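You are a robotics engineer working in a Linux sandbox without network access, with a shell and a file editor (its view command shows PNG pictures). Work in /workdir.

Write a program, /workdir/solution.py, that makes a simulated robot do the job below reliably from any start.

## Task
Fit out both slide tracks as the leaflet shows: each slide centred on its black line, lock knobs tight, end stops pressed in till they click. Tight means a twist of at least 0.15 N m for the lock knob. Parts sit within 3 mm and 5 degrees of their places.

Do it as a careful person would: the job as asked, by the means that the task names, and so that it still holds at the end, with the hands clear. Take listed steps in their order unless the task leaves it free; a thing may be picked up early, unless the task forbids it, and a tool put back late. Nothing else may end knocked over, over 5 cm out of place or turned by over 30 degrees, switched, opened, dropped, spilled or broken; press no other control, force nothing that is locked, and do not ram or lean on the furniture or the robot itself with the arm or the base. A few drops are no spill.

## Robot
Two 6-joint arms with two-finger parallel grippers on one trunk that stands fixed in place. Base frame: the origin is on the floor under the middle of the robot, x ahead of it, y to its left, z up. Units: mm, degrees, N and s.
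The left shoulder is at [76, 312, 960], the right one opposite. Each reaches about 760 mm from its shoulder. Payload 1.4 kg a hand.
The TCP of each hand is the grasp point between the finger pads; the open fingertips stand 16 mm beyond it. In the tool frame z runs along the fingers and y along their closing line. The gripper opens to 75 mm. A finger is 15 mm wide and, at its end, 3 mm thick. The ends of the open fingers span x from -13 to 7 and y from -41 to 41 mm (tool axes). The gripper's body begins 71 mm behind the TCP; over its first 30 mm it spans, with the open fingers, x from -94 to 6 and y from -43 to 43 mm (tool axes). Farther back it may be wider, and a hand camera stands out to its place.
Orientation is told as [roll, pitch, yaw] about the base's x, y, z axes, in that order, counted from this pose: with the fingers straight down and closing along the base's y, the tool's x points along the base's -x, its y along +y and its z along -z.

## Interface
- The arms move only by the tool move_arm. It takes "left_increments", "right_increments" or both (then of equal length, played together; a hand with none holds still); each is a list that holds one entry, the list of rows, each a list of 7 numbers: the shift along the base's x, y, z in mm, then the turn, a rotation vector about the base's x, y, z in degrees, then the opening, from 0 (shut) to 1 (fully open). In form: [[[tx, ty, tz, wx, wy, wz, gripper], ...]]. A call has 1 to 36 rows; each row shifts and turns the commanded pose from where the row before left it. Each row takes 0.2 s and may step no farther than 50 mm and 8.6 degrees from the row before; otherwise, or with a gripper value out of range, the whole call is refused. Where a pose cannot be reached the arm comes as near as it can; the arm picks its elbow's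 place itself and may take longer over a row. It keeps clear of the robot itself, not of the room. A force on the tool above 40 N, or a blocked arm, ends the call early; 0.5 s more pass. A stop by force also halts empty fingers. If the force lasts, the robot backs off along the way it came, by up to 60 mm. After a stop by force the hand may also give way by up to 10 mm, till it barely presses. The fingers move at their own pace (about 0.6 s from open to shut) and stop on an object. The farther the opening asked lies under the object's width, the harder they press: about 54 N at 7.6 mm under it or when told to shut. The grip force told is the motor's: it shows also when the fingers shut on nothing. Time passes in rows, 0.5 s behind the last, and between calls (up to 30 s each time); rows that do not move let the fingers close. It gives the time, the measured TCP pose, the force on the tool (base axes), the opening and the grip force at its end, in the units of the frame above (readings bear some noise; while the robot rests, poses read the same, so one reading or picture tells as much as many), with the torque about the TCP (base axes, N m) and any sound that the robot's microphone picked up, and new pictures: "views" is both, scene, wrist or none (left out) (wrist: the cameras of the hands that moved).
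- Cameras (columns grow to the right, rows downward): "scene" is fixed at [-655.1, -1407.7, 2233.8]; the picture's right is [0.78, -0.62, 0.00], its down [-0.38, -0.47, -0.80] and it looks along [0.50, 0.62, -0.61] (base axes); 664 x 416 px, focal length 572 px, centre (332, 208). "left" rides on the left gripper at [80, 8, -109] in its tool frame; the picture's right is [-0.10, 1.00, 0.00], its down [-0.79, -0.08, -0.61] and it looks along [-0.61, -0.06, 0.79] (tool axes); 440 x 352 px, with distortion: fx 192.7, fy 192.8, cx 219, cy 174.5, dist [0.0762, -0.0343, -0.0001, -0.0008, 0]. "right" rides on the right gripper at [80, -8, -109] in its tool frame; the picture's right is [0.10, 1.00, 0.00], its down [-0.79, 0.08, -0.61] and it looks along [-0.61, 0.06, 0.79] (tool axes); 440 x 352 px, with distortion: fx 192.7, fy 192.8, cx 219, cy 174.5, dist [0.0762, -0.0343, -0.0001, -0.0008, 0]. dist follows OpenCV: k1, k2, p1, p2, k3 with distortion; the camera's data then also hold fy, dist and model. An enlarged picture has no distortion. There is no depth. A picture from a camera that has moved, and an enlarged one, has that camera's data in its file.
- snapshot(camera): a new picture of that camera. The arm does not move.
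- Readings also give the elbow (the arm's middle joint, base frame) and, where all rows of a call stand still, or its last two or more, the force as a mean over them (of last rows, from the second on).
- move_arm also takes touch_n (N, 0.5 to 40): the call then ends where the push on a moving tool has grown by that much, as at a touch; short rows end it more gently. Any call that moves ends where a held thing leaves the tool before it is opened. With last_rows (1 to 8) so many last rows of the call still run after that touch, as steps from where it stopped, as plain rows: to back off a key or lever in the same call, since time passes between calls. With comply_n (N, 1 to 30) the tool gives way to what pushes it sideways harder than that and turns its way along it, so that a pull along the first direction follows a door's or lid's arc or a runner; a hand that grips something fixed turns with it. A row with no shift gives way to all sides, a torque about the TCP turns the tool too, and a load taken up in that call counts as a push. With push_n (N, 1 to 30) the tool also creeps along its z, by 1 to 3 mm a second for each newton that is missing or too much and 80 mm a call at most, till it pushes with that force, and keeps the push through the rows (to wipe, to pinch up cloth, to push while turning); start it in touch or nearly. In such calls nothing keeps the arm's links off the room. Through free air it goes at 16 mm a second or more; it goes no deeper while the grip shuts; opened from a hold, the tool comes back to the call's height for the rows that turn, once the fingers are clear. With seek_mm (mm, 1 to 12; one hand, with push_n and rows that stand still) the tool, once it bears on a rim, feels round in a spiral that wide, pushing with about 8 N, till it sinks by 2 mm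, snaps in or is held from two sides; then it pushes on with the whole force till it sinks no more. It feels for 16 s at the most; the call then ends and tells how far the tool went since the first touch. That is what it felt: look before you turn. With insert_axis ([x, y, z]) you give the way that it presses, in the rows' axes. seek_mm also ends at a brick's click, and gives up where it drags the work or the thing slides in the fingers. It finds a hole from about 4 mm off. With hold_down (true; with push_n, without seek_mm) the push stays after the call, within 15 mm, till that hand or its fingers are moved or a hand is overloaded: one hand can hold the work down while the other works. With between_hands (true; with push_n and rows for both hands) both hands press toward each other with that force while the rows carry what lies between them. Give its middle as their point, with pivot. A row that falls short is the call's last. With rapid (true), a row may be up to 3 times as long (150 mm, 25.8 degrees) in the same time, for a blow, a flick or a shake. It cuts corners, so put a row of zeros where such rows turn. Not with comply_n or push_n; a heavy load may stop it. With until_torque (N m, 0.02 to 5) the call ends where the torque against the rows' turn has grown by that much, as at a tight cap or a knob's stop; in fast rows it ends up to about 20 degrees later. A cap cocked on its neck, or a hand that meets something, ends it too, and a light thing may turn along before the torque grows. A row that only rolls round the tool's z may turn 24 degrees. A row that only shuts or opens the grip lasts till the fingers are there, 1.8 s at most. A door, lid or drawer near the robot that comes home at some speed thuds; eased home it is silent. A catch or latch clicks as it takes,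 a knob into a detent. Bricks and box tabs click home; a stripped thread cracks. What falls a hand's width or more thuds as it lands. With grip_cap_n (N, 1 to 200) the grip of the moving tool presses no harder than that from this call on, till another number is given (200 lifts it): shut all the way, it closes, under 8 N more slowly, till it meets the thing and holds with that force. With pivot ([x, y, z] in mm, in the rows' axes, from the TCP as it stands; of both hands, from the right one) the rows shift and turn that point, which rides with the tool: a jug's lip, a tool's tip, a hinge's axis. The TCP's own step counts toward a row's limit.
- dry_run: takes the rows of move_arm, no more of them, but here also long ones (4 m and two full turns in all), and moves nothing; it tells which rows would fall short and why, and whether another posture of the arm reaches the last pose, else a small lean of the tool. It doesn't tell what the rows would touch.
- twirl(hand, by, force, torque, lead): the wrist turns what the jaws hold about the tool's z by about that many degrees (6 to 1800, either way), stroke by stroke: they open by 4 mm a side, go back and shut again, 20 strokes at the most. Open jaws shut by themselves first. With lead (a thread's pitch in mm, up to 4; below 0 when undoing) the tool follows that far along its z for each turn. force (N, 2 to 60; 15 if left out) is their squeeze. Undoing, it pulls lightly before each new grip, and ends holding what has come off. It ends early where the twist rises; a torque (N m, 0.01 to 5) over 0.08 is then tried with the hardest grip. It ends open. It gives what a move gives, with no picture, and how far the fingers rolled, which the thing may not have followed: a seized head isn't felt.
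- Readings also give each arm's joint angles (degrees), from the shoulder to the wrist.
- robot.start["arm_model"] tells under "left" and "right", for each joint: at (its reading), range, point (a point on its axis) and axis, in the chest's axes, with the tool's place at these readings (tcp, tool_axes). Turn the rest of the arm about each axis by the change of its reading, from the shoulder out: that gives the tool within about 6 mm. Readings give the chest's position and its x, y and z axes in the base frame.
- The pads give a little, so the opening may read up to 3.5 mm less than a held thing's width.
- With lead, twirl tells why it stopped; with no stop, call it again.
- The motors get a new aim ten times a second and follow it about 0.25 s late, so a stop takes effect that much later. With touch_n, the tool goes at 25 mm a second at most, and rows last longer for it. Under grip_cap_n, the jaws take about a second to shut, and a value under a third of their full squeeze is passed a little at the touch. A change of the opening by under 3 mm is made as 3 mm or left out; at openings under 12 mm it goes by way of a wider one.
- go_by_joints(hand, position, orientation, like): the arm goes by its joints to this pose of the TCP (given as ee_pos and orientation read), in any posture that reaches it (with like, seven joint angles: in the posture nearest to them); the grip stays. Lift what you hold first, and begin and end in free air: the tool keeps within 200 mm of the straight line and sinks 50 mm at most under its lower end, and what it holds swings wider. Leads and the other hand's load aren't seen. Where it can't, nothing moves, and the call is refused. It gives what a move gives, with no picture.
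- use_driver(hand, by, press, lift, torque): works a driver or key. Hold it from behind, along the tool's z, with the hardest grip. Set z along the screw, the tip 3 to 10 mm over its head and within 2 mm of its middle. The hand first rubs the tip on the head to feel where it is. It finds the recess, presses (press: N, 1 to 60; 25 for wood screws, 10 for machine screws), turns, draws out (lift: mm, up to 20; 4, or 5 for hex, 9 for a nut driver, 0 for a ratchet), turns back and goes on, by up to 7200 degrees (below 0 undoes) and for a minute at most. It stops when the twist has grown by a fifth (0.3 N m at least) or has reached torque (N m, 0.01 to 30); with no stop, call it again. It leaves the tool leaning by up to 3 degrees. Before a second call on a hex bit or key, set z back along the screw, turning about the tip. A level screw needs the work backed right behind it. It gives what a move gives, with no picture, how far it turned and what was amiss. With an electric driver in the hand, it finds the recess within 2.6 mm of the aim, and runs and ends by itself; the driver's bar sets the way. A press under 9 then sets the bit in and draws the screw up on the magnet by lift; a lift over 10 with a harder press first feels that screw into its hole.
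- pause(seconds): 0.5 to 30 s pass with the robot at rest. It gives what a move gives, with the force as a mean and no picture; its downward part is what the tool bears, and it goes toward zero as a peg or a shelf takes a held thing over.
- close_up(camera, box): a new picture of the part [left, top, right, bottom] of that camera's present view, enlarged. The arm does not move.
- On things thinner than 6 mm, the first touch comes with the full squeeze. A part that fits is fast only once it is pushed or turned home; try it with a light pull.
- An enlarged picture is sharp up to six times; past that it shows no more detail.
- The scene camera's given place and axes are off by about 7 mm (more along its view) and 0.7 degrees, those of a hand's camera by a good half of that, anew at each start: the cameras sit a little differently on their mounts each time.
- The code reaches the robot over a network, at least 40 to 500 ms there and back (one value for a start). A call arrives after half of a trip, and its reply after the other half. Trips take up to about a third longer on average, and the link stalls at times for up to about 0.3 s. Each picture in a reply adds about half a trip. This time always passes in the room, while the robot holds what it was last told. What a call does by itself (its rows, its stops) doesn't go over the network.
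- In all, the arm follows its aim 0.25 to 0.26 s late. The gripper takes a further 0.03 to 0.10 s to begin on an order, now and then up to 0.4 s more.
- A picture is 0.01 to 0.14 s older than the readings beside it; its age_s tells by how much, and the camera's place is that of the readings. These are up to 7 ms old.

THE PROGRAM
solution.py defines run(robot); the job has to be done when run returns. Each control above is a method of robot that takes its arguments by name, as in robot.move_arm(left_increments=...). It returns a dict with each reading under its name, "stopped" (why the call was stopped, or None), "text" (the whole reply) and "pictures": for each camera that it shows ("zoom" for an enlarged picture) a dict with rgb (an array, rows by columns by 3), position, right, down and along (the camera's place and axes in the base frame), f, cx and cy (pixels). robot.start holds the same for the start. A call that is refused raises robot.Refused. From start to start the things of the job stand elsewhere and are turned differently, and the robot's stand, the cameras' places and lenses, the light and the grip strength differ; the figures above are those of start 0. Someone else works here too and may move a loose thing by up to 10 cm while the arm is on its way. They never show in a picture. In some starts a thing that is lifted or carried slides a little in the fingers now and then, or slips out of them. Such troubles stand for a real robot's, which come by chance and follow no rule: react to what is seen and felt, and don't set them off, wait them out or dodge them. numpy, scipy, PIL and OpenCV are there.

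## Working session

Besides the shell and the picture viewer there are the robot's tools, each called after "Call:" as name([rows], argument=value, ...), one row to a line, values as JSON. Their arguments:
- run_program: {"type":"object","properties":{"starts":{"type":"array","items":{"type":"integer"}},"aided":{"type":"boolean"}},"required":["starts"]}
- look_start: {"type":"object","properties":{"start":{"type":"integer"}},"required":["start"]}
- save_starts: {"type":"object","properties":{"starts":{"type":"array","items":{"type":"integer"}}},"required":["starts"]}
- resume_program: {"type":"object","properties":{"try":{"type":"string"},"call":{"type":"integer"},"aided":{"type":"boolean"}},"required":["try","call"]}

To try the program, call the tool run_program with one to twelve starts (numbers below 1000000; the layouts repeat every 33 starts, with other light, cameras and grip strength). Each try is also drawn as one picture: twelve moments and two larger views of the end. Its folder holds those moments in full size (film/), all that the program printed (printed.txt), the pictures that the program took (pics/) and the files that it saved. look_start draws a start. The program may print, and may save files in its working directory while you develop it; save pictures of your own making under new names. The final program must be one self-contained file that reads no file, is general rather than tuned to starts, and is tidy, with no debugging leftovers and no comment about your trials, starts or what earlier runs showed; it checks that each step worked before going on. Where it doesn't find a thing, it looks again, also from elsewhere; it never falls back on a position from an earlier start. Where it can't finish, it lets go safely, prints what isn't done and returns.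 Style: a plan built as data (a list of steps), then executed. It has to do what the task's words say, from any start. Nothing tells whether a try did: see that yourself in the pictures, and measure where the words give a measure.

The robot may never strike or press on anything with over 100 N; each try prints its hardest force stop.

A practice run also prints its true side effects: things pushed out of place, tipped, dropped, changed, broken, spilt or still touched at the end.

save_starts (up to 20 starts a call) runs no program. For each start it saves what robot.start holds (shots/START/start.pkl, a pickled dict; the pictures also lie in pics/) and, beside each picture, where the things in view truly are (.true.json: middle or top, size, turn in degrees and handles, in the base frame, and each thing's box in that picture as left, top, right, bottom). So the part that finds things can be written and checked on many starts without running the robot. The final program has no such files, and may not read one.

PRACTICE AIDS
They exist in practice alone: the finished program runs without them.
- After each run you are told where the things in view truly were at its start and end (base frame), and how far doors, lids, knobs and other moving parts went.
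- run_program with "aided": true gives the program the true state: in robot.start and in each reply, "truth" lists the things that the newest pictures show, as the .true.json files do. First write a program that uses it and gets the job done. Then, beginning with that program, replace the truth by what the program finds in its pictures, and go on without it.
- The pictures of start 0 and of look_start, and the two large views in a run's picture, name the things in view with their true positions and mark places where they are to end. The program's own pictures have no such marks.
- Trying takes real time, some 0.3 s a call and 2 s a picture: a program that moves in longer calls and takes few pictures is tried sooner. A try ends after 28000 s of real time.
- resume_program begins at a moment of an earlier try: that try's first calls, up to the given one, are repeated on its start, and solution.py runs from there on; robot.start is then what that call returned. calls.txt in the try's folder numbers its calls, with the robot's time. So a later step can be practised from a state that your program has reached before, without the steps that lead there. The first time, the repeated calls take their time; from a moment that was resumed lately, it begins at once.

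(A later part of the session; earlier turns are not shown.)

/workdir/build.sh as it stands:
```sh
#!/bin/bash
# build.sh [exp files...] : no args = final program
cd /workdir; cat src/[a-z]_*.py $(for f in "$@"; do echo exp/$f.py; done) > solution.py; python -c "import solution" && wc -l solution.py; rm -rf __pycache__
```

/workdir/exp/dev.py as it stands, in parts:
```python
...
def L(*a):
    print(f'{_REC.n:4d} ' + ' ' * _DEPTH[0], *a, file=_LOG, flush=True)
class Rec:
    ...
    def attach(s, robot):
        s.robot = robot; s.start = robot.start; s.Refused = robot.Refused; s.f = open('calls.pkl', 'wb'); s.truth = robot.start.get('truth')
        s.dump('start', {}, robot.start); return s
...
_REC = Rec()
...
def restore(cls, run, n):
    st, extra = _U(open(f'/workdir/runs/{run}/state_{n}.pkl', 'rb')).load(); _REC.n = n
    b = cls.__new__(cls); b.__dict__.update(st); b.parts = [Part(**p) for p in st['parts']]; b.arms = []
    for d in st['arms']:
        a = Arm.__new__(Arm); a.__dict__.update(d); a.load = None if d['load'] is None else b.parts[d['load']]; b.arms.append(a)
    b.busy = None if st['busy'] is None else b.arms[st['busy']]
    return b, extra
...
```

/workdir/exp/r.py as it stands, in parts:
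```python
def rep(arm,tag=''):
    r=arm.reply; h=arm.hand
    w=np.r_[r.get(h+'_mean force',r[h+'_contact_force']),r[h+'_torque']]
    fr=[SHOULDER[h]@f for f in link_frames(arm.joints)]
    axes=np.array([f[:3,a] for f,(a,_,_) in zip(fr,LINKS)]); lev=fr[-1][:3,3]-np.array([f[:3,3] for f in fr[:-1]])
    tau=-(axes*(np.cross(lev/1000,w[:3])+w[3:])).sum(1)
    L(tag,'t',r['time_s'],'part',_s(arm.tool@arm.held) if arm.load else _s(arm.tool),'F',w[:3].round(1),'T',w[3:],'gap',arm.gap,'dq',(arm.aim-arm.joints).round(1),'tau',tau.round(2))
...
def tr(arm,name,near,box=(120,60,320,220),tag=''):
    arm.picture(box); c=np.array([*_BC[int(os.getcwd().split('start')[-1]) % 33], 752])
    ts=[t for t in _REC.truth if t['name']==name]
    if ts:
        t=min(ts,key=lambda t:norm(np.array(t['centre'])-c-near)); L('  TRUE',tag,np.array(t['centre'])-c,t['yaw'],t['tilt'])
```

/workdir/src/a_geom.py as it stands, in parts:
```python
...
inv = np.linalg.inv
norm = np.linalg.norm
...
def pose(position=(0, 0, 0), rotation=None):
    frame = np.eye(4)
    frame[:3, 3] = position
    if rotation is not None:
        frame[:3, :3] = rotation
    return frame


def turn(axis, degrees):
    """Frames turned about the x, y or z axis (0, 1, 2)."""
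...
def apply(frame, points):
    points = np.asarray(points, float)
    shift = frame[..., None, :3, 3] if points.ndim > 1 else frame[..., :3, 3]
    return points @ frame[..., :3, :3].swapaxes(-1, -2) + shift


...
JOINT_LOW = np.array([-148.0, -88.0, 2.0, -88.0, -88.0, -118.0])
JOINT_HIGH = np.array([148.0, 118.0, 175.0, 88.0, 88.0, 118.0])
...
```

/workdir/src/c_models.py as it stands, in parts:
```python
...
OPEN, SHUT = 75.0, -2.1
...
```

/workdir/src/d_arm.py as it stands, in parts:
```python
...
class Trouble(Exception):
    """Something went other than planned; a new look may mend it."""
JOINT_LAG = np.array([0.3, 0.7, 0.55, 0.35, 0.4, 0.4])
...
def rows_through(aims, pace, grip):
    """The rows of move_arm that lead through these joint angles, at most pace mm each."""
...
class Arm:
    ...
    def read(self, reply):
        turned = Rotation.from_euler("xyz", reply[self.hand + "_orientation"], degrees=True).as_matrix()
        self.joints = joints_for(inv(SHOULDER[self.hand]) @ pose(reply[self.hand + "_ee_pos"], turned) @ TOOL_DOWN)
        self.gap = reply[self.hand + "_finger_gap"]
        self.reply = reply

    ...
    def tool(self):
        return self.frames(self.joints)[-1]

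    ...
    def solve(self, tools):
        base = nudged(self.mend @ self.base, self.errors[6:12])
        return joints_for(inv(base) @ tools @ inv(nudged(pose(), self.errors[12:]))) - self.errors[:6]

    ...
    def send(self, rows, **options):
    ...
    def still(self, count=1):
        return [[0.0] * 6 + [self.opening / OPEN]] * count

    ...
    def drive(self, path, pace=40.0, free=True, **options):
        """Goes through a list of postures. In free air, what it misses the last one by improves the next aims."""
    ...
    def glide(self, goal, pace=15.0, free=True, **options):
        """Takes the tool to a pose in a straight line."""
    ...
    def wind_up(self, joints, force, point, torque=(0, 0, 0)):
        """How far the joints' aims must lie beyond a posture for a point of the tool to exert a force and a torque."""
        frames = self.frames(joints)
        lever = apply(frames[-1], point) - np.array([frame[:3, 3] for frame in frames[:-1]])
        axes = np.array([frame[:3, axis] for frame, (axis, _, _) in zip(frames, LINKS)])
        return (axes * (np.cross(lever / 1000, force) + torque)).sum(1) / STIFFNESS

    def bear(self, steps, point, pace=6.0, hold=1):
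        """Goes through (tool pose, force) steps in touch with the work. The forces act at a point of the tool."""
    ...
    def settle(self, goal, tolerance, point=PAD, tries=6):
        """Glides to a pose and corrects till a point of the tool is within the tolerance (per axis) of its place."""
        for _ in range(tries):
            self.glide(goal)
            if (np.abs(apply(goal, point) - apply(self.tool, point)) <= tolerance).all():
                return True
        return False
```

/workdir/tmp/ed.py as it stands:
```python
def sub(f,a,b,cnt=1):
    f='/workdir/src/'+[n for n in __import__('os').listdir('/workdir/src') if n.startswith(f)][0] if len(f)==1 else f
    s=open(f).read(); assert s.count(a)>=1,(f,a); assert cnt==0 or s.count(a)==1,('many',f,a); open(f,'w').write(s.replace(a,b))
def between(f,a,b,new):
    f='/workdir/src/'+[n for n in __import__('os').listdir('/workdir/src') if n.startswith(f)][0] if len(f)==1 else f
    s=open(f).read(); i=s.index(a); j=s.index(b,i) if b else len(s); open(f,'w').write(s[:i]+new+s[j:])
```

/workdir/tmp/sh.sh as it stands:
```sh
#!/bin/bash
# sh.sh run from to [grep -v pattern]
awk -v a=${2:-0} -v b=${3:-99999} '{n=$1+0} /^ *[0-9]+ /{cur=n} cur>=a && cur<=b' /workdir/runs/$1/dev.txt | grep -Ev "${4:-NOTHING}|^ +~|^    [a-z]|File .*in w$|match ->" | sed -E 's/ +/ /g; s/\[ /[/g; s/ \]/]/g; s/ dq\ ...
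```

```bash
cd /workdir
python - <<'E'
exec(open('/workdir/tmp/ed.py').read())
between('d','    def drive(self','    def glide(self','''    def drive(self, path, pace=40.0, free=True, winds=None, hold=1, **options):
        """Goes through a list of postures. In free air, what it misses the last one by improves the next aims.

        Winds are added to the aims, to press on something.
        """
        if not np.isfinite(path).all():
            raise Trouble("a place is out of reach")
        aims, here = [self.aim], self.joints
        for goal, wind in zip(path, np.zeros(np.shape(path)) if winds is None else winds):
            way = np.clip((goal - here) / 0.12, -1, 1)
            lag = np.where(way > 0, self.lag[0], self.lag[1]) * np.abs(way)
            if winds is None and np.abs(here + lag - aims[-1]).max() > 0.3 and np.abs(goal - here).max() > 0.6:
                aims.append(here + lag)
            aims.append(goal + lag + wind)
            here = goal
        aims = np.clip(aims, JOINT_LOW + [0, 0, 16, 0, 0, 0], JOINT_HIGH)
        rows = rows_through(aims, pace, self.opening / OPEN)
        if rows and norm(rows[-1][:3]) > 8:
            rows[-1:] = [[share * step for step in rows[-1][:6]] + rows[-1][6:] for share in (0.7, 0.3)]
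        self.aim = aims[-1]
        if not self.send(rows + self.still(hold), **options):
            return False
        if free:
            self.lag += 0.6 * (here - self.joints) * np.array([way > 0.5, way < -0.5])
            self.lag = np.clip(self.lag, -4 * JOINT_LAG, 4 * JOINT_LAG)
        return True

''')
between('d','    def bear(self','    def settle(self','''    def bear(self, steps, point, pace=8.0, hold=1):
        """Goes through (tool pose, force) steps in touch with the work. The forces act at a point of the tool."""
        path = self.solve(np.array([tool for tool, _ in steps]))
        winds = [self.wind_up(joints, force, point) for joints, (_, force) in zip(path, steps)]
        return self.drive(path, pace, False, winds, hold)

''')
E
cat > exp/p6.py <<'E'
def run(robot):
    _REC.attach(robot); b,ex=restore(Fitter,'011_start1',239); arm=b.arms[1]; target=ex['target']
    try:
        back=inv(arm.held); pt=apply(arm.held,(0,0,4)); rng=np.random.default_rng(0); N=(48,128,15); BX=(160,90,280,186)
        for trial in range(10):
            ex,eyaw=rng.uniform(-1.5,3),rng.uniform(-1.5,1.5); s=-1; pitch=(0,6)[trial%2]
            def at(dx,z,tilt,yaw=0): return pose([48+ex+s*dx,122,z])@turn(2,eyaw+yaw)@turn(1,s*tilt)@turn(0,pitch*tilt/10)@pose(rotation=target[:3,:3])@back
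            arm.glide(at(4,19,10)); arm.settle(at(4,17,10),1.5,pt,tries=2)
            D=-2*Z; S=-s*1.5*X
            arm.bear([(at(4,8,10),D)]+[(at(-2,8,10),D+S)]+[(at(-2,7,10,y),D+S) for y in (3,-3,3,-3,0)]+[(at(0,6,0),D)],pt,pace=6); rep(arm,f'trial {ex:.1f} {eyaw:.1f} {pitch}')
            tr(arm,'end stop',N,BX)
            arm.glide(at(0,22,0),free=False)
    except Exception: L(traceback.format_exc())
E
./build.sh dev r p6
```

```text
1611 solution.py
```

Call:
resume_program(try="011_start1", call=239, aided=true)

```text
start 1: the program ran to its end; ended at 628 s after 57 calls; force stops 0; side effects: track stop2 is still touched; picture: runs/025_start1/film.png
truly, at the start (base frame, mm): snap slide middle [353.0, -298.0, 752.0], turned -95.0 degrees; hinge car middle [391.0, -221.0, 762.0], turned 42.0 degrees; eye slide middle [528.0, -456.0, 760.0], turned -33.0 degrees; snap slide middle [414.0, -460.0, 752.0], turned -140.0 degrees; hinge car middle [405.0, -379.0, 762.0], turned 22.0 degrees; eye slide middle [636.0, -348.0, 760.0], turned -76.0 degrees; lock knob middle [637.0, 364.0, 752.0], turned 74.0 degrees; lock knob middle [693.0, 260.0, 752.0], turned 75.0 degrees; end stop middle [422.0, 96.0, 751.0], turned 139.0 degrees; end stop middle [490.0, 256.0, 751.0], turned -148.0 degrees; end stop middle [548.0, 230.0, 751.0], turned 146.0 degrees; end stop middle [558.0, 335.0, 751.0], turned -123.0 degrees
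truly, at the end (base frame, mm): snap slide middle [609.0, 24.0, 764.0], turned -90.0 degrees; eye slide middle [528.0, -456.0, 760.0], turned -33.0 degrees; snap slide middle [414.0, -460.0, 752.0], turned -140.0 degrees; hinge car middle [405.0, -379.0, 762.0], turned 22.0 degrees; eye slide middle [636.0, -348.0, 760.0], turned -76.0 degrees; lock knob middle [637.0, 364.0, 752.0], turned 74.0 degrees; lock knob middle [693.0, 260.0, 752.0], turned 75.0 degrees; end stop middle [422.0, 96.0, 751.0], turned 139.0 degrees; end stop middle [604.0, 69.0, 786.0], turned 89.0 degrees; end stop middle [558.0, 335.0, 751.0], turned -123.0 degrees; slide track leaflet middle [779.0, -39.0, 873.0], turned -89.0 degrees; webbing roll middle [800.0, 300.0, 753.0], turned 180.0 degrees; hood bow middle [540.0, -579.0, 836.0], turned 0.0 degrees; hood bow middle [540.0, -651.0, 836.0], turned 0.0 degrees
```

```bash
cd /workdir; W=110 bash tmp/sh.sh 025_start1 0 999 " dr |drive| grip |settle"
```

```text
 243 trial 1.4 -0.7 0 t 481.2 part [50.4 121.6 4.2][-0.3 -0.4 89.3] F [-7.9 4.4 1.7] T [0.04 -0.04 0.03] gap 2
 244 TRUE [48. 120. 20.] 89.0 2
 250 trial -1.3 -1.5 6 t 499.5 part [50.3 120.4 4.5][-0.9 -0.3 88.8] F [-4.8 1.9 0.6] T [0.02 -0.09 0.01] gap 
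 251 TRUE [48. 118. 20.] 88.0 2
 255 trial 2.2 1.2 0 t 514.2 part [51.2 121.6 4.1][-0.2 0. 91.2] F [-6.1 2.8 1.] T [0.01 -0.08 0.] gap 23.0 dq
 256 TRUE [48. 119. 20.] 90.0 3
 260 trial 1.2 0.7 6 t 529.3 part [50.7 119.8 4.4][-0.4 0.1 90.6] F [-5.2 1.5 1.1] T [0.05 -0.07 0.01] gap 23.
 261 TRUE [48. 118. 20.] 90.0 3
 265 trial 0.9 1.3 0 t 543.7 part [50.9 120.8 4.3][-0.3 -0.4 91.2] F [-5.1 3.4 1.6] T [0. -0.05 -0.01] gap 23.
 266 TRUE [48. 119. 20.] 90.0 3
 271 trial 2.2 -1.5 6 t 560.1 part [51.1 120.2 3.9][-0.4 -0.5 88.4] F [-5.4 2.3 1.1] T [0.03 -0.11 0.06] gap 2
 272 TRUE [48. 118. 20.] 88.0 3
 278 trial 2.4 -1.4 0 t 578.9 part [51. 121.2 4.3][-0.4 -0.3 88.4] F [-4.5 2.1 1.2] T [0.03 -0.01 0.05] gap 23
 279 TRUE [49. 119. 20.] 88.0 3
 283 trial 1.8 -1.0 6 t 593.7 part [50.9 120.7 4.2][-0.6 -0.2 88.6] F [-5.9 3.3 1.] T [0.03 -0.05 0.02] gap 23
 284 TRUE [49. 118. 20.] 88.0 3
 288 trial 2.4 0.1 0 t 608.4 part [51.4 120.3 4.][-0.4 -0.4 89.9] F [-5.4 2.5 0.9] T [0.06 -0.06 0.] gap 23.0 
 289 TRUE [48. 118. 20.] 89.0 3
 294 trial -0.2 -0.2 6 t 625.2 part [50.7 119.6 4.2][-1. -0.6 89.7] F [-2.8 0.9 1.3] T [0.02 -0.09 -0.01] gap 
 295 TRUE [48. 118. 20.] 89.0 3
```

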